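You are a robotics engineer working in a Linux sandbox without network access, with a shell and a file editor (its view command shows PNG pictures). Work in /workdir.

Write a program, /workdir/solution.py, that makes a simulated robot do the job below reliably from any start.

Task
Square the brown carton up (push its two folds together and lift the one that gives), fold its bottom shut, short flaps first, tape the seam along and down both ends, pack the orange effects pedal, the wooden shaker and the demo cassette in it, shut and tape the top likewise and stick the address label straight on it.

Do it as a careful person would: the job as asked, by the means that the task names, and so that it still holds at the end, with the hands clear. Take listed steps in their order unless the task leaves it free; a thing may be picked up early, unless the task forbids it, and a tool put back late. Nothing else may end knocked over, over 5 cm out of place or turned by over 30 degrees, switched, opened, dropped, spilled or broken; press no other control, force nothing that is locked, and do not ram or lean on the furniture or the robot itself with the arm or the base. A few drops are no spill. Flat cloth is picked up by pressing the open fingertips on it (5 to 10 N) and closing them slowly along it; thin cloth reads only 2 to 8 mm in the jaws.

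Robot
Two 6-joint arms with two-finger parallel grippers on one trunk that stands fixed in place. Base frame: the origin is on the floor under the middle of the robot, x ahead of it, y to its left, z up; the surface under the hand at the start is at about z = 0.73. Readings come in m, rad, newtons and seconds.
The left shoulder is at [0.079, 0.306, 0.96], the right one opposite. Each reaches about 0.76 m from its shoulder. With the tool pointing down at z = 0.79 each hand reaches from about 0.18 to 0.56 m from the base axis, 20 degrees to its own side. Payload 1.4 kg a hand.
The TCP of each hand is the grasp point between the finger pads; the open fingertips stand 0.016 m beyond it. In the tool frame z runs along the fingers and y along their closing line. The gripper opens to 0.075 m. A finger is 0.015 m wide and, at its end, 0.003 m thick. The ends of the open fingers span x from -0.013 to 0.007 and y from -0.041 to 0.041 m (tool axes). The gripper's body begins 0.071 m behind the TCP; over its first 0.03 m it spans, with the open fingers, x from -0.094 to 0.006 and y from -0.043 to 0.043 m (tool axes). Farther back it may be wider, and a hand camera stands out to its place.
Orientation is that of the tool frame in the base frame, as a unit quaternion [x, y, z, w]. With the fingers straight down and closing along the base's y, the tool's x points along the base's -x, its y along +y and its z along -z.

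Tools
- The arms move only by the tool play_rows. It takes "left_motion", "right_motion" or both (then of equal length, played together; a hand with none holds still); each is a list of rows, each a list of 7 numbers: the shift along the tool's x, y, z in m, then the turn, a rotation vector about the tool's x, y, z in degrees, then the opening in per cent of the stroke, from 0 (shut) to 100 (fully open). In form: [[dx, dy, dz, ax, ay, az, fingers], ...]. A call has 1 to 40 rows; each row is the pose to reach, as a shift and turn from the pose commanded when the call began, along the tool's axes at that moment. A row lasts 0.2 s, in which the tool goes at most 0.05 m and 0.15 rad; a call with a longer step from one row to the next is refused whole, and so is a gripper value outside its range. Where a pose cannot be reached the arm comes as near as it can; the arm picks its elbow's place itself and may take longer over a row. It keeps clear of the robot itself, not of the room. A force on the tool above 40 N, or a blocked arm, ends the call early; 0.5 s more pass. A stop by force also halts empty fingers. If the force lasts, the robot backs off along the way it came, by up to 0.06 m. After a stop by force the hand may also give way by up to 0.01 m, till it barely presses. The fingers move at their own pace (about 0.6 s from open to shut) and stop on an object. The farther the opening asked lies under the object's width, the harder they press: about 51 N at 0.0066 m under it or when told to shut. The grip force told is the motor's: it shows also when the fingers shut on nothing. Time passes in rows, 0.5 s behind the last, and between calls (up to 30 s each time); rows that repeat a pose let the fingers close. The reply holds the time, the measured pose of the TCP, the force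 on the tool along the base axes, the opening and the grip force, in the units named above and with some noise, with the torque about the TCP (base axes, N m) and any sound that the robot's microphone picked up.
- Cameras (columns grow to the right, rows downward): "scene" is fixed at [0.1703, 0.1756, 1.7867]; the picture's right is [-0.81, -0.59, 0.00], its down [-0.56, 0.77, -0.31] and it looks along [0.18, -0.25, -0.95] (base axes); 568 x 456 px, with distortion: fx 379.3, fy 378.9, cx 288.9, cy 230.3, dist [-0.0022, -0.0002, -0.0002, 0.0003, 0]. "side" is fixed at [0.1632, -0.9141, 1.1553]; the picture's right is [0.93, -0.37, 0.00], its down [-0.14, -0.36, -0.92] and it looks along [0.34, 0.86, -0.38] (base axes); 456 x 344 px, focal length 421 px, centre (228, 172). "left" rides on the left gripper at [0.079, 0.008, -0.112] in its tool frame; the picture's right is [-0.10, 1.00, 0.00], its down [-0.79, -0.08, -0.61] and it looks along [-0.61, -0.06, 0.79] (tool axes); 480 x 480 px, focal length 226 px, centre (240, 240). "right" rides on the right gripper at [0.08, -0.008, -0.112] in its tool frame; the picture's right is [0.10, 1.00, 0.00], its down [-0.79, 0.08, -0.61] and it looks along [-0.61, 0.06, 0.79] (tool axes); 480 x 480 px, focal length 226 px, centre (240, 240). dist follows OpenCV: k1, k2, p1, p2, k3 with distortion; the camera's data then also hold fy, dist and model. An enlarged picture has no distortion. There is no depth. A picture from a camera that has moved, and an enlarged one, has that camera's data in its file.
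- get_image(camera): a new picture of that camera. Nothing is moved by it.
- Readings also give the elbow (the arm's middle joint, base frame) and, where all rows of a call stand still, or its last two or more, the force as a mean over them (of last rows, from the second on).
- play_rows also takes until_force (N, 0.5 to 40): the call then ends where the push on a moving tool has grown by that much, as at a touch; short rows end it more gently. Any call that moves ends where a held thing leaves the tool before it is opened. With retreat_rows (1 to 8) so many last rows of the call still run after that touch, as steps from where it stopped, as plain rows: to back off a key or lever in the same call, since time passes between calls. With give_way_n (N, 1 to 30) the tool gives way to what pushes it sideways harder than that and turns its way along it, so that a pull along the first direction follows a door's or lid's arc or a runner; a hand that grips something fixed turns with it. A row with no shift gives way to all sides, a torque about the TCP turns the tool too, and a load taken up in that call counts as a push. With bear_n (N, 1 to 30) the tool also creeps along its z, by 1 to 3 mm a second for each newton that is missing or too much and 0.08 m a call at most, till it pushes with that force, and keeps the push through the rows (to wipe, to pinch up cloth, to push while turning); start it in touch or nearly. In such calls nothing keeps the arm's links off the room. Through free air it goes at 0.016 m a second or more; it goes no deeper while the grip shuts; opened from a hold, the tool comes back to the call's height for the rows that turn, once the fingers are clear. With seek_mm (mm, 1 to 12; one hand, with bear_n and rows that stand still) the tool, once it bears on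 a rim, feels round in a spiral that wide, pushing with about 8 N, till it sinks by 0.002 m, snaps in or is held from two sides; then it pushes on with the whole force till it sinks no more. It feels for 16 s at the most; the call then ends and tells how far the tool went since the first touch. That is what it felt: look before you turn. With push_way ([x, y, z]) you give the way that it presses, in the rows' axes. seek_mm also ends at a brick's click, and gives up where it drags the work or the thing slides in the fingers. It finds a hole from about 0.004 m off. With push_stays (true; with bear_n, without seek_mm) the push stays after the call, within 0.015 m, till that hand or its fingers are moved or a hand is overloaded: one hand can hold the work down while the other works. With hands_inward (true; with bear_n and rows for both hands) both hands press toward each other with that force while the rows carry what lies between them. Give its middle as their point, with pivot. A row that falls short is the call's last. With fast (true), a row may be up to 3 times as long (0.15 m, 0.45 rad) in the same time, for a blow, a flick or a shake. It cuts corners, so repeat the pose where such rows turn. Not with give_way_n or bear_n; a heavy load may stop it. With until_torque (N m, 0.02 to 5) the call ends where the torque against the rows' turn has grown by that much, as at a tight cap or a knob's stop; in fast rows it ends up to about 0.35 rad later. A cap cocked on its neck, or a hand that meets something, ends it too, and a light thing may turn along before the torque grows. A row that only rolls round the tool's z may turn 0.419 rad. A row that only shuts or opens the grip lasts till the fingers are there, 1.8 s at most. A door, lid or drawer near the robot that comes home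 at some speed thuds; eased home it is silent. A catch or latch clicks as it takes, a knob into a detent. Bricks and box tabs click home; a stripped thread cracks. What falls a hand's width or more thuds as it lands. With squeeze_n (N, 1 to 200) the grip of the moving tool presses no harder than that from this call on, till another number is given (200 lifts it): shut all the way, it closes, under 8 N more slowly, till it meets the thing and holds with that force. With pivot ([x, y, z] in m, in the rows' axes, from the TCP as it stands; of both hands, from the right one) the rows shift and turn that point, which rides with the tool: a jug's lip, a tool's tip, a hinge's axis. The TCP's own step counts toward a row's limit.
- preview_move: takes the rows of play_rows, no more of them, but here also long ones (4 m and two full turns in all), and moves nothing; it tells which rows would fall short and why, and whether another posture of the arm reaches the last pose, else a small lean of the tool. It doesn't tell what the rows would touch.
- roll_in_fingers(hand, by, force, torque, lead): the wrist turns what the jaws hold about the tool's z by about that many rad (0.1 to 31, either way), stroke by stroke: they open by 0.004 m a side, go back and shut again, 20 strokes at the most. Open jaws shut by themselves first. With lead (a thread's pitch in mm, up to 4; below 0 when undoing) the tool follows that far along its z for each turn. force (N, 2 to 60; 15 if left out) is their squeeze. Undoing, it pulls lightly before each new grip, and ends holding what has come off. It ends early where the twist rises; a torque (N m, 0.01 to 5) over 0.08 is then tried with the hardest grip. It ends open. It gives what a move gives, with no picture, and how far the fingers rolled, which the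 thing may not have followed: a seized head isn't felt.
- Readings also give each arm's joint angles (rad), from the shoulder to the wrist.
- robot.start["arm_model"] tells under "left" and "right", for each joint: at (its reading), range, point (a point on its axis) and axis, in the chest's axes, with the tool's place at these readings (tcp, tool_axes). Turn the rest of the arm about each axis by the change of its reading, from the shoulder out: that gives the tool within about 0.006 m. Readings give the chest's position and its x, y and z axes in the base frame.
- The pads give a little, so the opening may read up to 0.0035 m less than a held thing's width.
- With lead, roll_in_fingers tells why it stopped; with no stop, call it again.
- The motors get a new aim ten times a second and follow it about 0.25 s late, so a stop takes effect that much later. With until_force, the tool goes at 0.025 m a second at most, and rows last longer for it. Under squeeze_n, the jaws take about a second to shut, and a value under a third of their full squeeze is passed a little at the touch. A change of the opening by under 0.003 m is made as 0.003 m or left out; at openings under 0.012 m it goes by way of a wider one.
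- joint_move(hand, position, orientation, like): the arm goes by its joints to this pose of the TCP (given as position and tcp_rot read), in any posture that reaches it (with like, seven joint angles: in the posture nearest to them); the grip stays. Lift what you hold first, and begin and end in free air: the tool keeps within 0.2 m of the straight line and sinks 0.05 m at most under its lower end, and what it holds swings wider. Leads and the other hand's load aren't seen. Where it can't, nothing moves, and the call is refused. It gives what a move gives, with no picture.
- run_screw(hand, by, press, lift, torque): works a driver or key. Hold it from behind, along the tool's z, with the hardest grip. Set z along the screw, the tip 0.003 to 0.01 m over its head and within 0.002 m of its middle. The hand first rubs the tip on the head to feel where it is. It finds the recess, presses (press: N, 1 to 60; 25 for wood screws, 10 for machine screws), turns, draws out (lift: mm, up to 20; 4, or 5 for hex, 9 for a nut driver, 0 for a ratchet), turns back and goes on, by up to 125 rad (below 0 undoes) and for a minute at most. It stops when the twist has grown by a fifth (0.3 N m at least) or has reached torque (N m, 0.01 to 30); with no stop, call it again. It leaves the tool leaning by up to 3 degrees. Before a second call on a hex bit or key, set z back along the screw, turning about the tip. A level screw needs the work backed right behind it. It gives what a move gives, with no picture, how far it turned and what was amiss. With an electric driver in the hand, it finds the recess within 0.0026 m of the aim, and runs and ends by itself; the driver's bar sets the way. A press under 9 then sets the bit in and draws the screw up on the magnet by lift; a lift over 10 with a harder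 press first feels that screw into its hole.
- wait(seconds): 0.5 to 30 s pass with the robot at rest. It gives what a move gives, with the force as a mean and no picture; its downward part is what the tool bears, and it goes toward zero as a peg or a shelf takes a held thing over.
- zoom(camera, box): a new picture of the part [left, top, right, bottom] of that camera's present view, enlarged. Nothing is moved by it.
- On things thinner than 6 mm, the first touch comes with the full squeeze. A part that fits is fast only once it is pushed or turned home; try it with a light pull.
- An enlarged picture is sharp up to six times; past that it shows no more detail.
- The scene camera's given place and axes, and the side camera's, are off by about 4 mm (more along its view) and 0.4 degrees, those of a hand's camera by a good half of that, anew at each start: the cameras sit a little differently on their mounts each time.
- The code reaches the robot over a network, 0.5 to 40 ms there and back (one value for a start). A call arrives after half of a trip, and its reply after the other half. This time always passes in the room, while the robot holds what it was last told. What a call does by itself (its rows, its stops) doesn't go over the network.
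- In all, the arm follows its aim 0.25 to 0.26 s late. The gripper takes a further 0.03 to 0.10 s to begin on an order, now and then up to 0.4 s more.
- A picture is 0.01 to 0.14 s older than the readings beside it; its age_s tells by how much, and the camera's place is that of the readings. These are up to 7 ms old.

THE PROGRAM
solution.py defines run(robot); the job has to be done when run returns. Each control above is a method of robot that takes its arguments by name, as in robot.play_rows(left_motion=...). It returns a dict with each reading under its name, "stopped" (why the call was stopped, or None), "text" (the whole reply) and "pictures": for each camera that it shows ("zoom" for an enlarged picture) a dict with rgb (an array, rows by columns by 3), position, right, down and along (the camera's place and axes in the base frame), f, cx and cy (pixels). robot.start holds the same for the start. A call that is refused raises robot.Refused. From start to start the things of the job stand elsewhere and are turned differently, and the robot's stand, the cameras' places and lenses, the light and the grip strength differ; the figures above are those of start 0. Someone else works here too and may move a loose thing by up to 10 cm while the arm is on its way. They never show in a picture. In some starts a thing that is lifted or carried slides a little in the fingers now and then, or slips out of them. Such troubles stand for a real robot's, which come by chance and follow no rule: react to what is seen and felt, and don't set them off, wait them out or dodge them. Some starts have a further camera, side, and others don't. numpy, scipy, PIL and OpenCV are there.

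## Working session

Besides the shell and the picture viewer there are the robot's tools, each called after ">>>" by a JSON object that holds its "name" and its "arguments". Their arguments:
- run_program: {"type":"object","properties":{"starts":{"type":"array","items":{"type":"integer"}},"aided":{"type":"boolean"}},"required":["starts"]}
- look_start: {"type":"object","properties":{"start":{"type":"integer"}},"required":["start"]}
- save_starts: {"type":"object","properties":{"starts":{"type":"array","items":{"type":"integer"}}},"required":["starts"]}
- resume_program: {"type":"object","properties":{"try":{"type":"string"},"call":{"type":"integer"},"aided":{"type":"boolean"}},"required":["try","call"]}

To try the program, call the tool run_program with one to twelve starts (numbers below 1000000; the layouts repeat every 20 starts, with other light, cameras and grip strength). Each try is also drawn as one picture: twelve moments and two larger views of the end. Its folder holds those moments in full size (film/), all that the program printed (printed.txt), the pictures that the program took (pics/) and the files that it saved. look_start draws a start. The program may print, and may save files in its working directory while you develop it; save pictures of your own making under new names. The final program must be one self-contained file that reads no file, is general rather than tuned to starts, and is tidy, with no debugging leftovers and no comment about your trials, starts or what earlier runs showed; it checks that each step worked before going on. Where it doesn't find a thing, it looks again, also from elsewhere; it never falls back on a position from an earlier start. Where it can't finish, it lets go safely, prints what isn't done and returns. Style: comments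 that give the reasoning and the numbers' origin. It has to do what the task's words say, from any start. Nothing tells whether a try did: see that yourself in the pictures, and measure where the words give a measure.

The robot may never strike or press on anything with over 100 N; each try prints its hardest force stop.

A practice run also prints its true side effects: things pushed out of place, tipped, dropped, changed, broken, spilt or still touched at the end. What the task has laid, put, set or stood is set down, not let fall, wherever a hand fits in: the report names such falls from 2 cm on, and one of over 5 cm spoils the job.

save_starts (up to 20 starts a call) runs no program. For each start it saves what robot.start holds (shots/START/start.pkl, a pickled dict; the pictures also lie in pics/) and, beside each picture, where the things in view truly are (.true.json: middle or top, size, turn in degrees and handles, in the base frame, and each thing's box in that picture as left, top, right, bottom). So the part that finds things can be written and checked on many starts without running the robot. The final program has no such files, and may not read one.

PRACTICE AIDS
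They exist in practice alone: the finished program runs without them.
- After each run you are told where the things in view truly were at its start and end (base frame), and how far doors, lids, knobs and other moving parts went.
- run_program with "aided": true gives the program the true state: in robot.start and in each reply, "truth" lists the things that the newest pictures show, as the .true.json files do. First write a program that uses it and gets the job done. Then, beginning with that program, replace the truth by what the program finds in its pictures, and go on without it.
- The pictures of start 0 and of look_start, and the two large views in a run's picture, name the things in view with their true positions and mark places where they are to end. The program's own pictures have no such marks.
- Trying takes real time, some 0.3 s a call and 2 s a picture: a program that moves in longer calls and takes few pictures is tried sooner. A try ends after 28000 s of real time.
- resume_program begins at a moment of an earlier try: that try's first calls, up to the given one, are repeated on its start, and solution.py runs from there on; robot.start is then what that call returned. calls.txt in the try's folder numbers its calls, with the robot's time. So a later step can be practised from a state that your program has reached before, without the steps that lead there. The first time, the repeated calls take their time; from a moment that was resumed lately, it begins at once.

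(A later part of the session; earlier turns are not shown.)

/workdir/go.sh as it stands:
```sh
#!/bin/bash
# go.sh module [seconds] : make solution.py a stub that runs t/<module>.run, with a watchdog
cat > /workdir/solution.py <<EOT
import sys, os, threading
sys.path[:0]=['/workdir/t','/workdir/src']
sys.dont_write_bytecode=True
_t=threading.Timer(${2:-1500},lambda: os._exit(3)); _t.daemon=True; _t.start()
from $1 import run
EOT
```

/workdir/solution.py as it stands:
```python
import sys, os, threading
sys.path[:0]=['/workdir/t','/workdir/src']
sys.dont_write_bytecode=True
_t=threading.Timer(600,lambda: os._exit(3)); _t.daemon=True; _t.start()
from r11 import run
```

```bash
cd /workdir; cat src/c_space.py
```

```text
from b_body import *

TIP = 0.016  # the fingertips stand this far beyond the TCP
CUBE = np.array(list(itertools.product((-1.0, 1.0), repeat=3)))


def tipped(point, R):
    """The TCP pose that puts the fingertips' end at `point`."""
    return Pose(point - TIP * R[..., 2], R)


def by_tip(point, along, camera_side):
    return tipped(point, aim(along, camera_side))


def hand_balls(opening):
    """The gripper as balls (x, y, z, radius) in the tool frame, for an opening in m. The fingertips come first."""
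    balls = []
    # A finger is a wedge: flat on the camera's side, widening toward -x, thickening outward.
    for back, width, thick in ((0.003, 0.010, 0.003), (0.012, 0.020, 0.005), (0.024, 0.031, 0.007),
                               (0.038, 0.043, 0.013), (0.052, 0.056, 0.020), (0.066, 0.078, 0.026),
                               (0.082, 0.102, 0.030)):
        r = thick / 2
        balls += [(x, side * (opening / 2 + r), TIP - back, r) for side in (-1, 1)
                  for x in np.linspace(0.007 - r, 0.007 - width + r, 2 if back < 0.02 else 4)]
    balls += [(x, y, -0.088, 0.014) for x in (-0.007, -0.032, -0.057, -0.082) for y in (-0.03, 0.03)]
    balls += [(x, 0, -0.088, 0.014) for x in (-0.007, -0.044, -0.082)]
    balls += [(-0.08, 0, -0.11, 0.016)] + [(-0.044, 0, z, 0.031) for z in (-0.115, -0.14, -0.166)]
    balls += [(x, 0, -0.127, 0.010) for x in (0.0, 0.02, 0.04, 0.06)] + [(0.085, 0, -0.126, 0.022)]
    return np.array(balls)


# The robot keeps its hands off its own body by a coarser shape: these balls, and one of 74 mm round the wrist's pitch joint.
# They were fitted to what preview_move refuses, which they miss by 8 mm at the most.
GUARD = np.array([(-0.027, 0, -0.038, 0.087), (-0.037, 0, -0.065, 0.096), (0.088, 0, -0.122, 0.045), (-0.043, 0, -0.162, 0.062)])


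def sized(points, radii):
    return np.concatenate([points, np.broadcast_to(np.asarray(radii, float)[..., None], points.shape[:-1] + (1,))], -1)


def placed(balls, pose):
    return sized(pose(balls[:, :3]), balls[:, 3])


def arm_balls(arm, q, carried):
    """Balls in the base frame: first those `carried` in the tool frame, then the arm's links."""
    pose, points, _ = arm.chain(q)
    shoulder, elbow, pitch, yaw = (points[..., i, :] for i in (1, 2, 3, 4))
    wrist = pose(arm.wrist)
    motor = unit(yaw - wrist)  # the wrist yaw motor sits beside the hand, on its axis
    links = [(elbow + (pitch - elbow) * s, 0.045 - 0.008 * s) for s in np.linspace(0, 1, 7)]
    links += [(shoulder + (elbow - shoulder) * s, 0.04) for s in (0.5, 0.75)]
    links += [(wrist + motor * 0.055, 0.036), ((wrist + pitch) / 2 + motor * 0.045, 0.034)]
    links = sized(np.stack([p for p, _ in links], -2), [r for _, r in links])
    return np.concatenate([placed(carried, pose), links], -2)


class Block:
    """A box that stands for a thing the arms must keep off."""

    def __init__(self, name, frame, size):
        self.name, self.frame, self.half = name, frame, np.array(size, float) / 2

    def distance(self, points):
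        d = np.abs((points - self.frame.p) @ self.frame.R) - self.half
        outside = np.maximum(d, 0)
        return np.sqrt(dot(outside, outside)) + np.minimum(d.max(-1), 0)

    def corners(self):
        return self.frame(CUBE * self.half)

    def within(self, parent, name=None):
        """This block, given in the frame `parent`, in the frame that `parent` is given in."""
        return Block(name or self.name, parent * self.frame, 2 * self.half)

    def balls(self, radius):
        """The box's shell as balls of this radius, in the parent frame."""
        inner = np.maximum(self.half - 0.8 * radius, 0)
        axes = [np.linspace(-h, h, int(np.ceil(h / radius * 1.2)) + 1) for h in inner]
        points = xyz(*grid(*axes))
        return sized(self.frame(points[(np.abs(points) >= inner - 1e-9).any(-1)]), radius)


def span(xs, ys, zs, name=""):
    """The block between these limits."""
    limits = np.array([xs, ys, zs], float)
    return Block(name, Pose(limits.mean(1)), np.ptp(limits, axis=1))


class Cloud:
    """Balls as an obstacle: the other arm and what it holds."""

    def __init__(self, name, balls):
        radii = np.ceil(balls[:, 3] / 0.004 - 0.25) * 0.004  # a few sizes, each with its search tree
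        self.name, self.trees = name, [(KDTree(balls[radii == radius, :3]), radius) for radius in np.unique(radii)]

    def distance(self, points):
        return np.min([tree.query(points)[0] - radius for tree, radius in self.trees], 0)


def gaps(balls, obstacles):
    """Each ball's gap to the nearest obstacle, up to 0.1 m."""
    least = np.full(balls.shape[:-1], 0.1)
    flat = balls.reshape(-1, 4)
    low, high = flat[:, :3].min(0, initial=9), flat[:, :3].max(0, initial=-9)
    for thing in obstacles:
        if thing.distance((low + high) / 2) < np.linalg.norm(high - low) / 2 + 0.1:
            least = np.minimum(least, thing.distance(balls[..., :3]) - balls[..., 3])
    return least


def in_parts(function, *stacks, size=400):
    """A function's values for long stacks of arguments, taken a part at a time to spare the memory."""
    return np.concatenate([function(*(stack[k:k + size] for stack in stacks)) for k in range(0, len(stacks[0]), size)])


def clearance(balls, obstacles):
    if balls.ndim == 3 and balls.size > 400000:
        return in_parts(lambda some: gaps(some, obstacles).min(-1), balls, size=1 + 100000 // balls.shape[1])
    return gaps(balls, obstacles).min(-1)


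def orientations(most=70, step=10, rolls=24):
    """A grid of tool axes that lean up to `most` degrees from straight down."""
    leans = [turn(heading(azimuth), lean) for lean in np.arange(0, most + 1, step)
             for azimuth in np.linspace(0, 360, max(1, round(360 * sin(lean) / step)), endpoint=False)]
    upright = aim(-UP, heading(np.arange(rolls) * 360 / rolls))
    return (np.array(leans)[:, None] @ upright).reshape(-1, 3, 3)


def find_way(start, goal, free, low, high, rng):
    """A list of joint angles from start to goal with `free` straight moves between them (two growing trees)."""
    if free(start, goal):
        return [start, goal]
    trees = [([start], [None]), ([goal], [None])]
    for k in range(600):
        (nodes, parents), (others, _) = trees[k % 2], trees[1 - k % 2]
        middle = start + (goal - start) * rng.random()
        target = np.clip(middle + rng.normal(size=6) * vec(0.6, 0.6, 0.6, 0.6, 0.5, 0.6) * (0.5 + k / 200), low, high)
        near = int(np.linalg.norm(np.array(nodes) - target, axis=1).argmin())
        step = target - nodes[near]
        new = nodes[near] + step * min(1, 0.6 / np.linalg.norm(step))
        if not free(nodes[near], new):
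            continue
        nodes.append(new)
        parents.append(near)
        meet = int(np.linalg.norm(np.array(others) - new, axis=1).argmin())
        if free(new, others[meet]):
            halves = []
            for (points, links), i in zip(trees, (len(nodes) - 1, meet)[::1 - 2 * (k % 2)]):
                halves.append([])
                while i is not None:
                    halves[-1].append(points[i])
                    i = links[i]
            way = halves[0][::-1] + halves[1]
            short = [way[0]]
            while len(way) > 1:
                way = way[next(i for i in range(len(way) - 1, 0, -1) if i == 1 or free(way[0], way[i])):]
                short.append(way[0])
            return short
    return None


class Mover(Body):
    """A body that knows what stands around it and plans its moves."""

    def __init__(self, robot):
        super().__init__(robot)
        self.load = {h: np.zeros((0, 4)) for h in HANDS}  # what each hand holds, as balls in the tool frame
        self.rng = np.random.default_rng(0)
        x, z = self.arm["left"].base[[0, 2]]
        # The plate that carries the arms, the mast between them and the arms' pedestals.
        self.trunk = [span((x - 0.16, x + 0.1), (-0.412, 0.412), (z - 0.17, z - 0.117), "plate"),
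                      Block("mast", Pose((x - 0.09, 0, z + 0.36)), (0.12, 0.12, 0.96))]
        self.trunk += [Block("pedestal", Pose(self.arm[h].base - 0.04 * UP), (0.08, 0.08, 0.16)) for h in HANDS]
        self.core = [span((-0.2, x + 0.078), (-0.412, 0.412), (0, z - 0.117))]  # what GUARD has to stay off
        self.core += [Block("pedestal", Pose(self.arm[h].base - 0.02 * UP), (0.055, 0.055, 0.09)) for h in HANDS]

    def carried(self, hand, opening=None):
        opening = self.grip[hand] if opening is None else opening
        return np.vstack([hand_balls(opening), self.load[hand]])

    def body_gap(self, hand, q):
        """How much nearer to its body the robot would let an arm come."""
        pose, points, _ = self.arm[hand].chain(q)
        return clearance(np.concatenate([placed(GUARD, pose), sized(points[..., 3:4, :], 0.074)], -2), self.core) - 0.004

    def guard(self, hand, command):
        """An arm as the robot takes it when it keeps the two apart: as commanded and read, fingers open, links 14 mm thicker.

        That agrees with preview_move to about 15 mm.
        """
        balls = arm_balls(self.read[hand], self.arm[hand].solve(command)[0], hand_balls(0.075)[np.r_[0:48:3, 48:68]])
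        balls[..., -11:, 3] += 0.014
        return balls

    def other(self, hand):
        """The other arm as an obstacle."""
        h = HANDS[hand == "left"]
        return Cloud(h + " arm", np.vstack([arm_balls(self.arm[h], self.joints(h), self.carried(h))[20:],
                                            placed(self.guard(h, self.cmd[h]), self.arm[hand].mount)]))

    def ease(self, hand, poses, far, near=(), opening=None):
        """How well poses suit the arm: 1 with 0.35 rad to every joint's stop and 3 cm of room, 0 at the limit.

        What the fingers work on is `near`: to that, the gap need only grow with the distance from their tips.
        """
        if poses.p.size > 3 * 800:
            return in_parts(lambda k: self.ease(hand, poses[k], far, near, opening), np.arange(len(poses.p)), size=800)
        q, margin = self.arm[hand].solve(poses)
        balls = arm_balls(self.arm[hand], q, self.carried(hand, opening))
        room = np.minimum(clearance(balls, list(far) + self.trunk), self.body_gap(hand, q)) / 0.03
        back = np.linalg.norm(balls[..., 8:, :3] - poses(0, 0, TIP)[..., None, :], axis=-1)
        close = (gaps(balls[..., 8:, :], near) / np.minimum(0.3 * back, 0.025)).min(-1)
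        return np.minimum(np.minimum(room, close), margin / 0.35)

    def travel(self, hand, goal, obstacles, speed=0.24):
        """Take a hand to a pose through free air, 3 cm clear of everything where its ends allow that."""
        arm, carried = self.arm[hand], self.carried(hand, max(self.width(hand), self.grip[hand]))
        obstacles = list(obstacles) + self.trunk + [self.other(hand)]
        (start, _), (end, margin) = arm.solve(self.cmd[hand]), arm.solve(goal)
        if margin < -0.02:
            raise Failed(f"the {hand} arm does not reach its goal")

        def room(q):
            return np.minimum(clearance(arm_balls(arm, q, carried), obstacles), self.body_gap(hand, q) + 0.01)

        ends = np.array([start, end])
        tight = room(ends)

        def between(a, b, step):
            return np.linspace(a, b, int(np.abs(b - a).max() / step) + 2)

        for wanted in (0.03, 0.015, 0.006):
            def free(a, b):
                q = between(a, b, 0.05)
                away = np.abs(q[:, None] - ends).max(-1)
                need = np.minimum((tight - 0.003 + 0.06 * away).min(-1), wanted)
                return (room(q) >= need).all()

            way = find_way(start, end, free, arm.low + 0.05, arm.high - 0.05, self.rng)
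            if way:
                break
        else:
            raise Failed(f"no free way for the {hand} arm")
        fine = arm.chain(np.vstack([between(a, b, 0.01)[1:] for a, b in zip(way, way[1:])]))[0]
        poses = [self.cmd[hand]]
        for k in range(1, len(fine.p)):
            far, angle = poses[-1].gap(fine[k])
            if far > 0.2 * speed or angle > 0.14:
                poses.append(fine[k - 1])
        self.glide({hand: poses[1:] + [goal]}, speed=0.25, spin=42)
```

```bash
cd /workdir; ./go.sh r7 6000
```

```text
(no output)
```

>>> {"name": "run_program", "arguments": {"starts": [9,16,17,38,43,52,26,27,35,53,21,20], "aided": true}}

```text
start 9: the program ran to its end; ended at 1412 s after 785 calls; force stops 0; side effects: none; picture: runs/107_start9/film.png
truly, at the start (base frame, m): brown carton middle [0.375, -0.185, 0.732], turned -90.0 degrees; orange effects pedal middle [0.564, -0.095, 0.749], turned -102.0 degrees; brown carton inside top [0.33, -0.185, 0.808], turned -90.0 degrees; wooden shaker middle [0.364, 0.108, 0.748], turned -13.0 degrees; demo cassette middle [0.565, -0.26, 0.765], turned -88.0 degrees; address label middle [0.5, 0.055, 0.805], turned -90.0 degrees; woofer middle [0.315, 0.365, 0.759], turned -90.0 degrees; brass thumb nut middle [0.295, 0.463, 0.737], turned -90.0 degrees; brass thumb nut middle [0.35, 0.463, 0.737], turned -90.0 degrees; woofer ring middle [0.315, 0.245, 0.735], turned -90.0 degrees; plywood frame middle [0.49, 0.385, 0.742], turned 0.0 degrees; brown carton left bottom flap middle [0.29, -0.155, 0.738], turned to 0.0 degrees (shut 90.0, open 0.0); brown carton front bottom flap middle [0.286, -0.185, 0.732], turned to 0.0 degrees (shut 90.0, open 0.0); brown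 carton left wall middle [0.375, -0.155, 0.738], turned to 2.0 degrees (shut 90.0, open 0.0); brown carton back bottom flap middle [0.286, -0.335, 0.741], turned to 0.0 degrees (shut 90.0, open 0.0); brown carton back wall middle [0.375, -0.335, 0.741], turned to 178.0 degrees (shut 90.0, open 0.0)
truly, at the end (base frame, m): brown carton middle [0.487, -0.162, 0.782], turned -58.0 degrees; orange effects pedal middle [0.431, -0.251, 0.757], turned -59.0 degrees; brown carton inside top [0.422, -0.203, 0.738], turned -58.0 degrees; wooden shaker middle [0.402, -0.191, 0.754], turned -58.0 degrees; demo cassette middle [0.419, -0.216, 0.768], turned 32.0 degrees; address label middle [0.4, -0.215, 0.835], turned -148.0 degrees; woofer middle [0.315, 0.365, 0.759], turned -90.0 degrees; woofer ring middle [0.315, 0.245, 0.735], turned -90.0 degrees; plywood frame middle [0.49, 0.385, 0.742], turned 0.0 degrees; grey baffle middle [0.49, 0.238, 0.741], turned 0.0 degrees; label feeder middle [0.526, 0.055, 0.767], turned -90.0 degrees; speaker back panel middle [0.47, 0.565, 0.788], turned -90.0 degrees; brown carton back top flap middle [0.389, -0.224, 0.833], turned to 90.0 degrees (shut 90.0, open 0.0); brown carton back wall middle [0.357, -0.244, 0.782], turned to 90.3 degrees (shut 90.0, open 0.0); red tape gun middle [0.419, -0.566, 0.759], turned 9.0 degrees; brown carton right top flap middle [0.458, -0.262, 0.829], turned to 89.9 degrees (shut 90.0, open 0.0)
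truly, parts that move: brown carton left bottom flap turns from 90 (shut) to 0 (open) degrees: 0 at the start, 0 to 166.6 on the way, 89.7 at the end; brown carton front bottom flap turns from 90 (shut) to 0 (open) degrees: 0 at the start, 0 to 90.3 on the way, 90 at the end; brown carton left wall turns from 90 (shut) to 0 (open) degrees: 2 at the start, 2 to 135 on the way, 89.7 at the end; brown carton back bottom flap turns from 90 (shut) to 0 (open) degrees: 0 at the start, -3.5 to 90.3 on the way, 90 at the end; brown carton back wall turns from 90 (shut) to 0 (open) degrees: 178 at the start, 45 to 178 on the way, 90.3 at the end; brown carton right bottom flap turns from 90 (shut) to 0 (open) degrees: -0 at the start, -0 to 132.1 on the way, 89.7 at the end; brown carton right wall turns from 90 (shut) to 0 (open) degrees: 2 at the start, 2 to 135 on the way, 89.7 at the end; brown carton left top flap turns from 90 (shut) to 0 (open) degrees: 0 at the start, 0 to 167 on the way, 93.7 at the end

start 16: the program ran to its end; ended at 958 s after 522 calls; force stops 0; side effects: none; picture: runs/107_start16/film.png
truly, at the start (base frame, m): brown carton middle [0.292, -0.272, 0.732], turned -58.0 degrees; orange effects pedal middle [0.363, 0.024, 0.749], turned 142.0 degrees; brown carton inside top [0.254, -0.296, 0.808], turned -58.0 degrees; wooden shaker middle [0.2, 0.025, 0.748], turned 0.0 degrees; demo cassette middle [0.511, -0.192, 0.765], turned -98.0 degrees; address label middle [0.468, -0.037, 0.805], turned -97.0 degrees; woofer middle [0.265, 0.315, 0.759], turned -90.0 degrees; brass thumb nut middle [0.3, 0.413, 0.737], turned -90.0 degrees; brass thumb nut middle [0.245, 0.413, 0.737], turned -90.0 degrees; plywood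 frame middle [0.44, 0.335, 0.742], turned 0.0 degrees; woofer ring middle [0.265, 0.195, 0.735], turned -90.0 degrees; speaker back panel middle [0.42, 0.515, 0.788], turned -90.0 degrees; brown carton left wall middle [0.276, -0.247, 0.738], turned to 2.0 degrees (shut 90.0, open 0.0); brown carton left bottom flap middle [0.204, -0.291, 0.738], turned to 0.0 degrees (shut 90.0, open 0.0); brown carton front bottom flap middle [0.216, -0.319, 0.732], turned to 0.0 degrees (shut 90.0, open 0.0); grey baffle middle [0.44, 0.188, 0.741], turned 0.0 degrees
truly, at the end (base frame, m): brown carton middle [0.463, -0.218, 0.782], turned -61.0 degrees; orange effects pedal middle [0.405, -0.301, 0.757], turned 118.0 degrees; brown carton inside top [0.396, -0.255, 0.738], turned -61.0 degrees; wooden shaker middle [0.2, 0.025, 0.748], turned 0.0 degrees; demo cassette middle [0.279, 0.04, 0.765], turned -120.0 degrees; address label middle [0.468, -0.037, 0.805], turned -97.0 degrees; brown carton back top flap middle [0.332, -0.297, 0.871], turned to 0.1 degrees (shut 90.0, open 0.0); woofer middle [0.265, 0.315, 0.759], turned -90.0 degrees; plywood frame middle [0.44, 0.335, 0.742], turned 0.0 degrees; speaker back panel middle [0.42, 0.515, 0.788], turned -90.0 degrees; red tape gun middle [0.278, -0.597, 0.759], turned 43.0 degrees; oak parts strip middle [0.275, 0.585, 0.736], turned -90.0 degrees; brown carton right top flap middle [0.448, -0.351, 0.867], turned to 1.2 degrees (shut 90.0, open 0.0); brown carton back wall middle [0.332, -0.297, 0.782], turned to 92.6 degrees (shut 90.0, open 0.0); woofer ring middle [0.265, 0.195, 0.735], turned -90.0 degrees; grey baffle middle [0.44, 0.188, 0.741], turned 0.0 degrees
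truly, parts that move: brown carton left wall turns from 90 (shut) to 0 (open) degrees: 2 at the start, 2 to 135 on the way, 87.4 at the end; brown carton left bottom flap turns from 90 (shut) to 0 (open) degrees: 0 at the start, 0 to 167.7 on the way, 91 at the end; brown carton front bottom flap turns from 90 (shut) to 0 (open) degrees: 0 at the start, 0 to 90.4 on the way, 90.2 at the end; brown carton left top flap turns from 90 (shut) to 0 (open) degrees: 0 at the start, -2.9 to 5.5 on the way, -1.3 at the end; brown carton front top flap turns from 90 (shut) to 0 (open) degrees: 0 at the start, -4.8 to 8.2 on the way, -1.2 at the end; brown carton back wall turns from 90 (shut) to 0 (open) degrees: 178 at the start, 45 to 178 on the way, 92.6 at the end; brown carton back bottom flap turns from 90 (shut) to 0 (open) degrees: 0 at the start, -4 to 90.3 on the way, 90.1 at the end; brown carton right bottom flap turns from 90 (shut) to 0 (open) degrees: -0 at the start, -0 to 137.5 on the way, 89.8 at the end

start 17: the program ran to its end; ended at 1302 s after 726 calls; force stops 0; side effects: none; picture: runs/107_start17/film.png
truly, at the start (base frame, m): brown carton middle [0.375, -0.135, 0.732], turned -90.0 degrees; orange effects pedal middle [0.347, 0.056, 0.749], turned -94.0 degrees; brown carton inside top [0.33, -0.135, 0.808], turned -90.0 degrees; wooden shaker middle [0.286, 0.142, 0.748], turned 99.0 degrees; demo cassette middle [0.565, -0.21, 0.765], turned -88.0 degrees; address label middle [0.5, 0.105, 0.805], turned -90.0 degrees; label feeder middle [0.526, 0.105, 0.767], turned -90.0 degrees; brown carton back bottom flap middle [0.286, -0.285, 0.741], turned to 0.0 degrees (shut 90.0, open 0.0); woofer ring middle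 [0.315, 0.295, 0.735], turned -90.0 degrees; brown carton back wall middle [0.375, -0.285, 0.741], turned to 178.0 degrees (shut 90.0, open 0.0); brown carton right bottom flap middle [0.29, -0.315, 0.734], turned to -0.0 degrees (shut 90.0, open 0.0); brown carton right wall middle [0.375, -0.315, 0.734], turned to 2.0 degrees (shut 90.0, open 0.0); brown carton left bottom flap middle [0.29, -0.105, 0.738], turned to 0.0 degrees (shut 90.0, open 0.0); brown carton left wall middle [0.375, -0.105, 0.738], turned to 2.0 degrees (shut 90.0, open 0.0); brown carton front bottom flap middle [0.286, -0.135, 0.732], turned to 0.0 degrees (shut 90.0, open 0.0); brown carton back top flap middle [0.464, -0.285, 0.741], turned to 0.0 degrees (shut 90.0, open 0.0)
truly, at the end (base frame, m): brown carton middle [0.497, -0.158, 0.782], turned -55.0 degrees; orange effects pedal middle [0.448, -0.25, 0.757], turned -54.0 degrees; brown carton inside top [0.434, -0.202, 0.738], turned -55.0 degrees; wooden shaker middle [0.415, -0.192, 0.754], turned 126.0 degrees; demo cassette middle [0.434, -0.218, 0.768], turned 36.0 degrees; address label middle [0.411, -0.216, 0.835], turned -145.0 degrees; woofer ring middle [0.315, 0.295, 0.735], turned -90.0 degrees; woofer middle [0.315, 0.415, 0.759], turned -90.0 degrees; brass thumb nut middle [0.295, 0.513, 0.737], turned -90.0 degrees; brass thumb nut middle [0.35, 0.513, 0.737], turned -90.0 degrees; grey baffle middle [0.49, 0.288, 0.741], turned 0.0 degrees; plywood frame middle [0.49, 0.435, 0.742], turned 0.0 degrees; label feeder middle [0.526, 0.105, 0.767], turned -90.0 degrees; speaker back panel middle [0.47, 0.615, 0.788], turned -90.0 degrees
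truly, parts that move: brown carton back bottom flap turns from 90 (shut) to 0 (open) degrees: 0 at the start, -6.1 to 90.3 on the way, 90 at the end; brown carton back wall turns from 90 (shut) to 0 (open) degrees: 178 at the start, 45 to 178 on the way, 90.8 at the end; brown carton right bottom flap turns from 90 (shut) to 0 (open) degrees: -0 at the start, -0 to 129.2 on the way, 89.7 at the end; brown carton right wall turns from 90 (shut) to 0 (open) degrees: 2 at the start, 2 to 135 on the way, 89.2 at the end; brown carton left bottom flap turns from 90 (shut) to 0 (open) degrees: 0 at the start, -0.2 to 167.5 on the way, 89.7 at the end; brown carton left wall turns from 90 (shut) to 0 (open) degrees: 2 at the start, 2 to 135 on the way, 89.2 at the end; brown carton front bottom flap turns from 90 (shut) to 0 (open) degrees: 0 at the start, -1.6 to 90.4 on the way, 90 at the end; brown carton back top flap turns from 90 (shut) to 0 (open) degrees: 0 at the start, -3.7 to 90.3 on the way, 90.1 at the end

start 38: the program ran to its end; ended at 1210 s after 705 calls; force stops 0; side effects: none; picture: runs/107_start38/film.png
truly, at the start (base frame, m): brown carton middle [0.451, -0.067, 0.732], turned -86.0 degrees; orange effects pedal middle [0.393, 0.119, 0.749], turned -84.0 degrees; brown carton inside top [0.407, -0.07, 0.808], turned -86.0 degrees; wooden shaker middle [0.456, 0.195, 0.748], turned 97.0 degrees; demo cassette middle [0.617, 0.0, 0.765], turned -92.0 degrees; address label middle [0.57, 0.192, 0.805], turned -88.0 degrees; brown carton front bottom flap middle [0.363, -0.073, 0.732], turned to 0.0 degrees (shut 90.0, open 0.0); brown carton left bottom flap middle [0.365, -0.043, 0.738], turned to 0.0 degrees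 (shut 90.0, open 0.0); brown carton back bottom flap middle [0.373, -0.223, 0.741], turned to 0.0 degrees (shut 90.0, open 0.0); brown carton left wall middle [0.449, -0.037, 0.738], turned to 2.0 degrees (shut 90.0, open 0.0); brown carton back wall middle [0.462, -0.216, 0.741], turned to 178.0 degrees (shut 90.0, open 0.0); woofer ring middle [0.365, 0.395, 0.735], turned -90.0 degrees; brown carton left top flap middle [0.534, -0.031, 0.738], turned to 0.0 degrees (shut 90.0, open 0.0); brown carton front top flap middle [0.54, -0.061, 0.732], turned to 0.0 degrees (shut 90.0, open 0.0); brown carton back top flap middle [0.55, -0.21, 0.741], turned to 0.0 degrees (shut 90.0, open 0.0); label feeder middle [0.596, 0.193, 0.767], turned -88.0 degrees
truly, at the end (base frame, m): brown carton middle [0.505, -0.064, 0.782], turned -50.0 degrees; orange effects pedal middle [0.467, -0.159, 0.757], turned -51.0 degrees; brown carton inside top [0.446, -0.113, 0.738], turned -50.0 degrees; wooden shaker middle [0.426, -0.105, 0.754], turned 130.0 degrees; demo cassette middle [0.448, -0.125, 0.768], turned -140.0 degrees; address label middle [0.426, -0.129, 0.835], turned -140.0 degrees; grey baffle middle [0.54, 0.388, 0.741], turned 0.0 degrees; brown carton back wall middle [0.388, -0.163, 0.782], turned to 90.8 degrees (shut 90.0, open 0.0); brown carton back top flap middle [0.418, -0.139, 0.833], turned to 90.1 degrees (shut 90.0, open 0.0); label feeder middle [0.596, 0.193, 0.767], turned -88.0 degrees; red tape gun middle [0.486, -0.387, 0.759], turned 2.0 degrees; brown carton right top flap middle [0.49, -0.167, 0.829], turned to 89.9 degrees (shut 90.0, open 0.0); brown carton right wall middle [0.515, -0.196, 0.782], turned to 89.2 degrees (shut 90.0,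 open 0.0); brown carton left wall middle [0.379, -0.031, 0.782], turned to 89.2 degrees (shut 90.0, open 0.0); brown carton left top flap middle [0.403, -0.06, 0.824], turned to 97.1 degrees (shut 90.0, open 0.0); brown carton back bottom flap middle [0.418, -0.139, 0.732], turned to 90.0 degrees (shut 90.0, open 0.0)
truly, parts that move: brown carton front bottom flap turns from 90 (shut) to 0 (open) degrees: 0 at the start, -2.4 to 90.5 on the way, 90 at the end; brown carton left bottom flap turns from 90 (shut) to 0 (open) degrees: 0 at the start, 0 to 168.5 on the way, 89.7 at the end; brown carton back bottom flap turns from 90 (shut) to 0 (open) degrees: 0 at the start, -4.5 to 90.3 on the way, 90 at the end; brown carton left wall turns from 90 (shut) to 0 (open) degrees: 2 at the start, 2 to 135 on the way, 89.2 at the end; brown carton back wall turns from 90 (shut) to 0 (open) degrees: 178 at the start, 45 to 178 on the way, 90.8 at the end; brown carton left top flap turns from 90 (shut) to 0 (open) degrees: 0 at the start, 0 to 172 on the way, 97.1 at the end; brown carton front top flap turns from 90 (shut) to 0 (open) degrees: 0 at the start, -6.7 to 90.3 on the way, 90.2 at the end; brown carton back top flap turns from 90 (shut) to 0 (open) degrees: 0 at the start, -3 to 90.6 on the way, 90.1 at the end

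start 43: the program ran to its end; ended at 1218 s after 690 calls; force stops 1, the hardest at 40 N; side effects: none; picture: runs/107_start43/film.png
truly, at the start (base frame, m): brown carton middle [0.425, -0.185, 0.732], turned -90.0 degrees; orange effects pedal middle [0.465, 0.059, 0.749], turned 99.0 degrees; brown carton inside top [0.38, -0.185, 0.808], turned -90.0 degrees; wooden shaker middle [0.466, -0.027, 0.748], turned 109.0 degrees; demo cassette middle [0.61, -0.137, 0.765], turned -70.0 degrees; address label middle [0.582, 0.065, 0.805], turned -83.0 degrees; woofer middle [0.365, 0.365, 0.759], turned -90.0 degrees; brass thumb nut middle [0.345, 0.463, 0.737], turned -90.0 degrees; brass thumb nut middle [0.4, 0.463, 0.737], turned -90.0 degrees; woofer ring middle [0.365, 0.245, 0.735], turned -90.0 degrees; brown carton back bottom flap middle [0.336, -0.335, 0.741], turned to 0.0 degrees (shut 90.0, open 0.0); brown carton front bottom flap middle [0.336, -0.185, 0.732], turned to 0.0 degrees (shut 90.0, open 0.0); brown carton left bottom flap middle [0.34, -0.155, 0.738], turned to 0.0 degrees (shut 90.0, open 0.0); brown carton right bottom flap middle [0.34, -0.365, 0.734], turned to -0.0 degrees (shut 90.0, open 0.0); brown carton back wall middle [0.425, -0.335, 0.741], turned to 178.0 degrees (shut 90.0, open 0.0); plywood frame middle [0.54, 0.385, 0.742], turned 0.0 degrees
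truly, at the end (base frame, m): brown carton middle [0.507, -0.147, 0.782], turned -59.0 degrees; orange effects pedal middle [0.453, -0.233, 0.757], turned 122.0 degrees; brown carton inside top [0.441, -0.186, 0.738], turned -59.0 degrees; wooden shaker middle [0.421, -0.176, 0.754], turned 122.0 degrees; demo cassette middle [0.442, -0.2, 0.768], turned -149.0 degrees; address label middle [0.414, -0.202, 0.835], turned -148.0 degrees; woofer middle [0.365, 0.365, 0.759], turned -90.0 degrees; woofer ring middle [0.365, 0.245, 0.735], turned -90.0 degrees; brass thumb nut middle [0.4, 0.463, 0.737], turned -90.0 degrees; plywood frame middle [0.54, 0.385, 0.742], turned 0.0 degrees; grey baffle middle [0.54, 0.238, 0.741], turned 0.0 degrees; red tape gun middle [0.471, -0.515, 0.759], turned 15.0 degrees; oak parts strip middle [0.375, 0.635, 0.736], turned -90.0 degrees; speaker back panel middle [0.52, 0.565, 0.788], turned -90.0 degrees
truly, parts that move: brown carton back bottom flap turns from 90 (shut) to 0 (open) degrees: 0 at the start, -5.4 to 90.3 on the way, 90 at the end; brown carton front bottom flap turns from 90 (shut) to 0 (open) degrees: 0 at the start, -0.2 to 90.4 on the way, 90 at the end; brown carton left bottom flap turns from 90 (shut) to 0 (open) degrees: 0 at the start, 0 to 168.3 on the way, 89.7 at the end; brown carton right bottom flap turns from 90 (shut) to 0 (open) degrees: -0 at the start, -0 to 133.4 on the way, 89.7 at the end; brown carton back wall turns from 90 (shut) to 0 (open) degrees: 178 at the start, 45 to 178 on the way, 91.5 at the end; brown carton left wall turns from 90 (shut) to 0 (open) degrees: 2 at the start, 2 to 135 on the way, 88.5 at the end; brown carton right wall turns from 90 (shut) to 0 (open) degrees: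 2 at the start, 2 to 135 on the way, 88.5 at the end; brown carton left top flap turns from 90 (shut) to 0 (open) degrees: 0 at the start, 0 to 168.5 on the way, 94.5 at the end

start 52: the program ran to its end; ended at 1314 s after 742 calls; force stops 0; side effects: none; picture: runs/107_start52/film.png
truly, at the start (base frame, m): brown carton middle [0.478, -0.008, 0.732], turned -123.0 degrees; orange effects pedal middle [0.617, -0.136, 0.749], turned 33.0 degrees; brown carton inside top [0.441, 0.016, 0.808], turned -123.0 degrees; wooden shaker middle [0.561, 0.253, 0.748], turned -28.0 degrees; demo cassette middle [0.53, -0.227, 0.765], turned -114.0 degrees; address label middle [0.646, 0.128, 0.805], turned -152.0 degrees; brown carton back bottom flap middle [0.322, -0.085, 0.741], turned to 0.0 degrees (shut 90.0, open 0.0); brown carton back wall middle [0.396, -0.133, 0.741], turned to 178.0 degrees (shut 90.0, open 0.0); brown carton left bottom flap middle [0.424, 0.064, 0.738], turned to 0.0 degrees (shut 90.0, open 0.0); brown carton front bottom flap middle [0.404, 0.041, 0.732], turned to 0.0 degrees (shut 90.0, open 0.0); brown carton back top flap middle [0.47, -0.182, 0.741], turned to 0.0 degrees (shut 90.0, open 0.0); brown carton left wall middle [0.495, 0.017, 0.738], turned to 2.0 degrees (shut 90.0, open 0.0); red tape gun middle [0.267, -0.332, 0.759], turned -45.0 degrees; brown carton front top flap middle [0.552, -0.057, 0.732], turned to 0.0 degrees (shut 90.0, open 0.0); brown carton left top flap middle [0.566, -0.029, 0.738], turned to 0.0 degrees (shut 90.0, open 0.0); label feeder middle [0.658, 0.105, 0.767], turned -152.0 degrees
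truly, at the end (base frame, m): brown carton middle [0.477, -0.095, 0.782], turned -56.0 degrees; orange effects pedal middle [0.423, -0.183, 0.757], turned 126.0 degrees; brown carton inside top [0.413, -0.137, 0.738], turned -56.0 degrees; wooden shaker middle [0.396, -0.125, 0.754], turned -56.0 degrees; demo cassette middle [0.415, -0.146, 0.768], turned 34.0 degrees; address label middle [0.387, -0.153, 0.835], turned -146.0 degrees; red tape gun middle [0.3, -0.331, 0.759], turned -60.0 degrees; brown carton back top flap middle [0.381, -0.159, 0.833], turned to 90.1 degrees (shut 90.0, open 0.0); brown carton back wall middle [0.35, -0.18, 0.782], turned to 90.3 degrees (shut 90.0, open 0.0); brown carton right top flap middle [0.451, -0.195, 0.829], turned to 89.9 degrees (shut 90.0, open 0.0); brown carton left top flap middle [0.375, -0.08, 0.828], turned to 92.3 degrees (shut 90.0, open 0.0); brown carton front top flap middle [0.446, -0.116, 0.833], turned to 90.2 degrees (shut 90.0, open 0.0); brown carton back bottom flap middle [0.381, -0.159, 0.732], turned to 90.0 degrees (shut 90.0, open 0.0); brown carton right wall middle [0.472, -0.226, 0.782], turned to 89.7 degrees (shut 90.0, open 0.0); brown carton left wall middle [0.354, -0.048, 0.782], turned to 89.7 degrees (shut 90.0, open 0.0); brown carton left bottom flap middle [0.376, -0.08, 0.735], turned to 89.7 degrees (shut 90.0, open 0.0)
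truly, parts that move: brown carton back bottom flap turns from 90 (shut) to 0 (open) degrees: 0 at the start, -3.7 to 90.3 on the way, 90 at the end; brown carton back wall turns from 90 (shut) to 0 (open) degrees: 178 at the start, 45 to 178 on the way, 90.3 at the end; brown carton left bottom flap turns from 90 (shut) to 0 (open) degrees: 0 at the start, 0 to 172 on the way, 89.7 at the end; brown carton front bottom flap turns from 90 (shut) to 0 (open) degrees: 0 at the start, -0.1 to 90.4 on the way, 90 at the end; brown carton back top flap turns from 90 (shut) to 0 (open) degrees: 0 at the start, -3.1 to 90.5 on the way, 90.1 at the end; brown carton left wall turns from 90 (shut) to 0 (open) degrees: 2 at the start, 2 to 135 on the way, 89.7 at the end; brown carton front top flap turns from 90 (shut) to 0 (open) degrees: 0 at the start, -0.6 to 90.3 on the way, 90.2 at the end; brown carton left top flap turns from 90 (shut) to 0 (open) degrees: 0 at the start, 0 to 166.9 on the way, 92.3 at the end

start 26: the program ran to its end; ended at 1191 s after 678 calls; force stops 0; side effects: none; picture: runs/107_start26/film.png
truly, at the start (base frame, m): brown carton middle [0.387, -0.152, 0.732], turned -118.0 degrees; orange effects pedal middle [0.282, 0.041, 0.749], turned -116.0 degrees; brown carton inside top [0.347, -0.131, 0.808], turned -118.0 degrees; wooden shaker middle [0.301, 0.171, 0.748], turned 129.0 degrees; demo cassette middle [0.56, -0.266, 0.765], turned -91.0 degrees; address label middle [0.473, 0.094, 0.805], turned -119.0 degrees; brown carton back bottom flap middle [0.238, -0.243, 0.741], turned to 0.0 degrees (shut 90.0, open 0.0); brown carton left bottom flap middle [0.325, -0.085, 0.738], turned to 0.0 degrees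 (shut 90.0, open 0.0); brown carton front bottom flap middle [0.308, -0.11, 0.732], turned to 0.0 degrees (shut 90.0, open 0.0); brown carton back wall middle [0.317, -0.284, 0.741], turned to 178.0 degrees (shut 90.0, open 0.0); brown carton right bottom flap middle [0.228, -0.271, 0.734], turned to -0.0 degrees (shut 90.0, open 0.0); brown carton left wall middle [0.401, -0.125, 0.738], turned to 2.0 degrees (shut 90.0, open 0.0); label feeder middle [0.496, 0.081, 0.767], turned -119.0 degrees; brown carton back top flap middle [0.396, -0.326, 0.741], turned to 0.0 degrees (shut 90.0, open 0.0); brown carton front top flap middle [0.465, -0.193, 0.732], turned to 0.0 degrees (shut 90.0, open 0.0); brown carton left top flap middle [0.476, -0.164, 0.738], turned to 0.0 degrees (shut 90.0, open 0.0)
truly, at the end (base frame, m): brown carton middle [0.496, -0.151, 0.782], turned -54.0 degrees; orange effects pedal middle [0.445, -0.243, 0.757], turned 126.0 degrees; brown carton inside top [0.434, -0.196, 0.738], turned -54.0 degrees; wooden shaker middle [0.411, -0.187, 0.754], turned 127.0 degrees; demo cassette middle [0.439, -0.205, 0.768], turned -144.0 degrees; address label middle [0.409, -0.21, 0.835], turned -143.0 degrees; woofer ring middle [0.315, 0.295, 0.735], turned -90.0 degrees; woofer middle [0.315, 0.415, 0.759], turned -90.0 degrees; grey baffle middle [0.49, 0.288, 0.741], turned 0.0 degrees; plywood frame middle [0.49, 0.435, 0.742], turned 0.0 degrees; label feeder middle [0.496, 0.081, 0.767], turned -119.0 degrees; brown carton back top flap middle [0.403, -0.221, 0.833], turned to 90.1 degrees (shut 90.0, open 0.0); brown carton back wall middle [0.372, -0.243, 0.782], turned to 90.8 degrees (shut 90.0, open 0.0); red tape gun middle [0.435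, -0.483, 0.759], turned 19.0 degrees; brown carton right top flap middle [0.474, -0.253, 0.829], turned to 89.9 degrees (shut 90.0, open 0.0); brown carton left top flap middle [0.394, -0.141, 0.826], turned to 94.2 degrees (shut 90.0, open 0.0)
truly, parts that move: brown carton back bottom flap turns from 90 (shut) to 0 (open) degrees: 0 at the start, -3.4 to 90.3 on the way, 90 at the end; brown carton left bottom flap turns from 90 (shut) to 0 (open) degrees: 0 at the start, 0 to 167.5 on the way, 89.7 at the end; brown carton front bottom flap turns from 90 (shut) to 0 (open) degrees: 0 at the start, -2.4 to 90.4 on the way, 90 at the end; brown carton back wall turns from 90 (shut) to 0 (open) degrees: 178 at the start, 45 to 178 on the way, 90.8 at the end; brown carton right bottom flap turns from 90 (shut) to 0 (open) degrees: -0 at the start, -0 to 135.2 on the way, 89.7 at the end; brown carton left wall turns from 90 (shut) to 0 (open) degrees: 2 at the start, 2 to 135 on the way, 89.2 at the end; brown carton back top flap turns from 90 (shut) to 0 (open) degrees: 0 at the start, -3.7 to 90.4 on the way, 90.1 at the end; brown carton front top flap turns from 90 (shut) to 0 (open) degrees: 0 at the start, -1.2 to 90.3 on the way, 90.2 at the end

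start 27: the program ran to its end; ended at 1365 s after 768 calls; force stops 0; side effects: none; picture: runs/107_start27/film.png
truly, at the start (base frame, m): brown carton middle [0.393, -0.221, 0.732], turned -76.0 degrees; orange effects pedal middle [0.253, -0.033, 0.749], turned -16.0 degrees; brown carton inside top [0.35, -0.232, 0.808], turned -76.0 degrees; wooden shaker middle [0.369, 0.05, 0.748], turned 47.0 degrees; demo cassette middle [0.588, -0.193, 0.765], turned -73.0 degrees; address label middle [0.493, 0.063, 0.805], turned -69.0 degrees; brown carton back bottom flap middle [0.344, -0.388, 0.741], turned to 0.0 degrees (shut 90.0, open 0.0); brown carton back wall middle [0.43, -0.366, 0.741], turned to 178.0 degrees (shut 90.0, open 0.0); brown carton front bottom flap middle [0.307, -0.243, 0.732], turned to 0.0 degrees (shut 90.0, open 0.0); brown carton right bottom flap middle [0.355, -0.416, 0.734], turned to -0.0 degrees (shut 90.0, open 0.0); brown carton left bottom flap middle [0.303, -0.213, 0.738], turned to 0.0 degrees (shut 90.0, open 0.0); brown carton right wall middle [0.438, -0.395, 0.734], turned to 2.0 degrees (shut 90.0, open 0.0); brown carton left wall middle [0.385, -0.192, 0.738], turned to 2.0 degrees (shut 90.0, open 0.0); brown carton back top flap middle [0.516, -0.344, 0.741], turned to 0.0 degrees (shut 90.0, open 0.0); brown carton front top flap middle [0.479, -0.199, 0.732], turned to 0.0 degrees (shut 90.0, open 0.0); brown carton left top flap middle [0.467, -0.171, 0.738], turned to 0.0 degrees (shut 90.0, open 0.0)
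truly, at the end (base frame, m): brown carton middle [0.448, -0.215, 0.782], turned -68.0 degrees; orange effects pedal middle [0.381, -0.291, 0.757], turned -69.0 degrees; brown carton inside top [0.377, -0.243, 0.738], turned -68.0 degrees; wooden shaker middle [0.363, -0.228, 0.754], turned 112.0 degrees; demo cassette middle [0.372, -0.256, 0.768], turned -158.0 degrees; address label middle [0.347, -0.255, 0.835], turned -158.0 degrees; woofer middle [0.315, 0.365, 0.759], turned -90.0 degrees; woofer ring middle [0.315, 0.245, 0.735], turned -90.0 degrees; plywood frame middle [0.49, 0.385, 0.742], turned 0.0 degrees; grey baffle middle [0.49, 0.238, 0.741], turned 0.0 degrees; brass thumb nut middle [0.35, 0.463, 0.737], turned -90.0 degrees; label feeder middle [0.517, 0.072, 0.767], turned -69.0 degrees; red tape gun middle [0.421, -0.553, 0.759], turned -5.0 degrees; speaker back panel middle [0.47, 0.565, 0.788], turned -90.0 degrees; brown carton right top flap middle [0.402, -0.308, 0.829], turned to 89.9 degrees (shut 90.0, open 0.0); brown carton back top flap middle [0.341, -0.259, 0.833], turned to 90.1 degrees (shut 90.0, open 0.0)
truly, parts that move: brown carton back bottom flap turns from 90 (shut) to 0 (open) degrees: 0 at the start, -4.9 to 90.3 on the way, 90 at the end; brown carton back wall turns from 90 (shut) to 0 (open) degrees: 178 at the start, 45 to 178 on the way, 90.8 at the end; brown carton front bottom flap turns from 90 (shut) to 0 (open) degrees: 0 at the start, -0.2 to 90.4 on the way, 90 at the end; brown carton right bottom flap turns from 90 (shut) to 0 (open) degrees: -0 at the start, -0 to 133.4 on the way, 89.7 at the end; brown carton left bottom flap turns from 90 (shut) to 0 (open) degrees: 0 at the start, -0.1 to 167.5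 on the way, 89.7 at the end; brown carton right wall turns from 90 (shut) to 0 (open) degrees: 2 at the start, 2 to 135 on the way, 89.2 at the end; brown carton left wall turns from 90 (shut) to 0 (open) degrees: 2 at the start, 2 to 135 on the way, 89.2 at the end; brown carton back top flap turns from 90 (shut) to 0 (open) degrees: 0 at the start, -2.9 to 90.3 on the way, 90.1 at the end

start 35: the program ran to its end; ended at 1204 s after 678 calls; force stops 0; side effects: none; picture: runs/107_start35/film.png
truly, at the start (base frame, m): brown carton middle [0.398, -0.054, 0.732], turned -85.0 degrees; orange effects pedal middle [0.462, 0.12, 0.749], turned -93.0 degrees; brown carton inside top [0.354, -0.058, 0.808], turned -85.0 degrees; wooden shaker middle [0.32, 0.118, 0.748], turned -128.0 degrees; demo cassette middle [0.649, -0.131, 0.765], turned -113.0 degrees; address label middle [0.577, 0.193, 0.805], turned -112.0 degrees; brown carton back bottom flap middle [0.323, -0.212, 0.741], turned to 0.0 degrees (shut 90.0, open 0.0); brown carton front bottom flap middle [0.31, -0.062, 0.732], turned to 0.0 degrees (shut 90.0, open 0.0); brown carton left bottom flap middle [0.311, -0.032, 0.738], turned to 0.0 degrees (shut 90.0, open 0.0); brown carton back wall middle [0.411, -0.204, 0.741], turned to 178.0 degrees (shut 90.0, open 0.0); brown carton left wall middle [0.395, -0.024, 0.738], turned to 2.0 degrees (shut 90.0, open 0.0); brown carton back top flap middle [0.5, -0.196, 0.741], turned to 0.0 degrees (shut 90.0, open 0.0); woofer ring middle [0.365, 0.345, 0.735], turned -90.0 degrees; brown carton front top flap middle [0.487, -0.047, 0.732], turned to 0.0 degrees (shut 90.0, open 0.0); brown carton left top flap middle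 [0.48, -0.017, 0.738], turned to 0.0 degrees (shut 90.0, open 0.0); label feeder middle [0.601, 0.183, 0.767], turned -112.0 degrees
truly, at the end (base frame, m): brown carton middle [0.481, -0.17, 0.782], turned -58.0 degrees; orange effects pedal middle [0.423, -0.26, 0.757], turned 122.0 degrees; brown carton inside top [0.417, -0.211, 0.738], turned -58.0 degrees; wooden shaker middle [0.403, -0.198, 0.754], turned 123.0 degrees; demo cassette middle [0.422, -0.222, 0.768], turned 33.0 degrees; address label middle [0.39, -0.224, 0.835], turned -148.0 degrees; woofer ring middle [0.365, 0.345, 0.735], turned -90.0 degrees; woofer middle [0.365, 0.465, 0.759], turned -90.0 degrees; grey baffle middle [0.54, 0.338, 0.741], turned 0.0 degrees; label feeder middle [0.601, 0.183, 0.767], turned -112.0 degrees; plywood frame middle [0.54, 0.485, 0.742], turned 0.0 degrees; brass thumb nut middle [0.4, 0.563, 0.737], turned -90.0 degrees; brown carton back wall middle [0.353, -0.254, 0.782], turned to 91.0 degrees (shut 90.0, open 0.0); brass thumb nut middle [0.345, 0.563, 0.737], turned -90.0 degrees; brown carton back top flap middle [0.385, -0.234, 0.833], turned to 90.1 degrees (shut 90.0, open 0.0); red tape gun middle [0.434, -0.464, 0.759], turned 11.0 degrees
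truly, parts that move: brown carton back bottom flap turns from 90 (shut) to 0 (open) degrees: 0 at the start, -4.3 to 90.3 on the way, 90 at the end; brown carton front bottom flap turns from 90 (shut) to 0 (open) degrees: 0 at the start, 0 to 90.4 on the way, 90 at the end; brown carton left bottom flap turns from 90 (shut) to 0 (open) degrees: 0 at the start, 0 to 169.4 on the way, 89.7 at the end; brown carton back wall turns from 90 (shut) to 0 (open) degrees: 178 at the start, 45 to 178 on the way, 91 at the end; brown carton left wall turns from 90 (shut) to 0 (open) degrees: 2 at the start, 2 to 135 on the way, 89 at the end; brown carton back top flap turns from 90 (shut) to 0 (open) degrees: 0 at the start, -3.5 to 90.5 on the way, 90.1 at the end; brown carton front top flap turns from 90 (shut) to 0 (open) degrees: 0 at the start, -0.9 to 90.3 on the way, 90.2 at the end; brown carton left top flap turns from 90 (shut) to 0 (open) degrees: 0 at the start, 0 to 168.7 on the way, 95.3 at the end

start 53: the program ran to its end; ended at 438 s after 265 calls; force stops 0; side effects: none; picture: runs/107_start53/film.png
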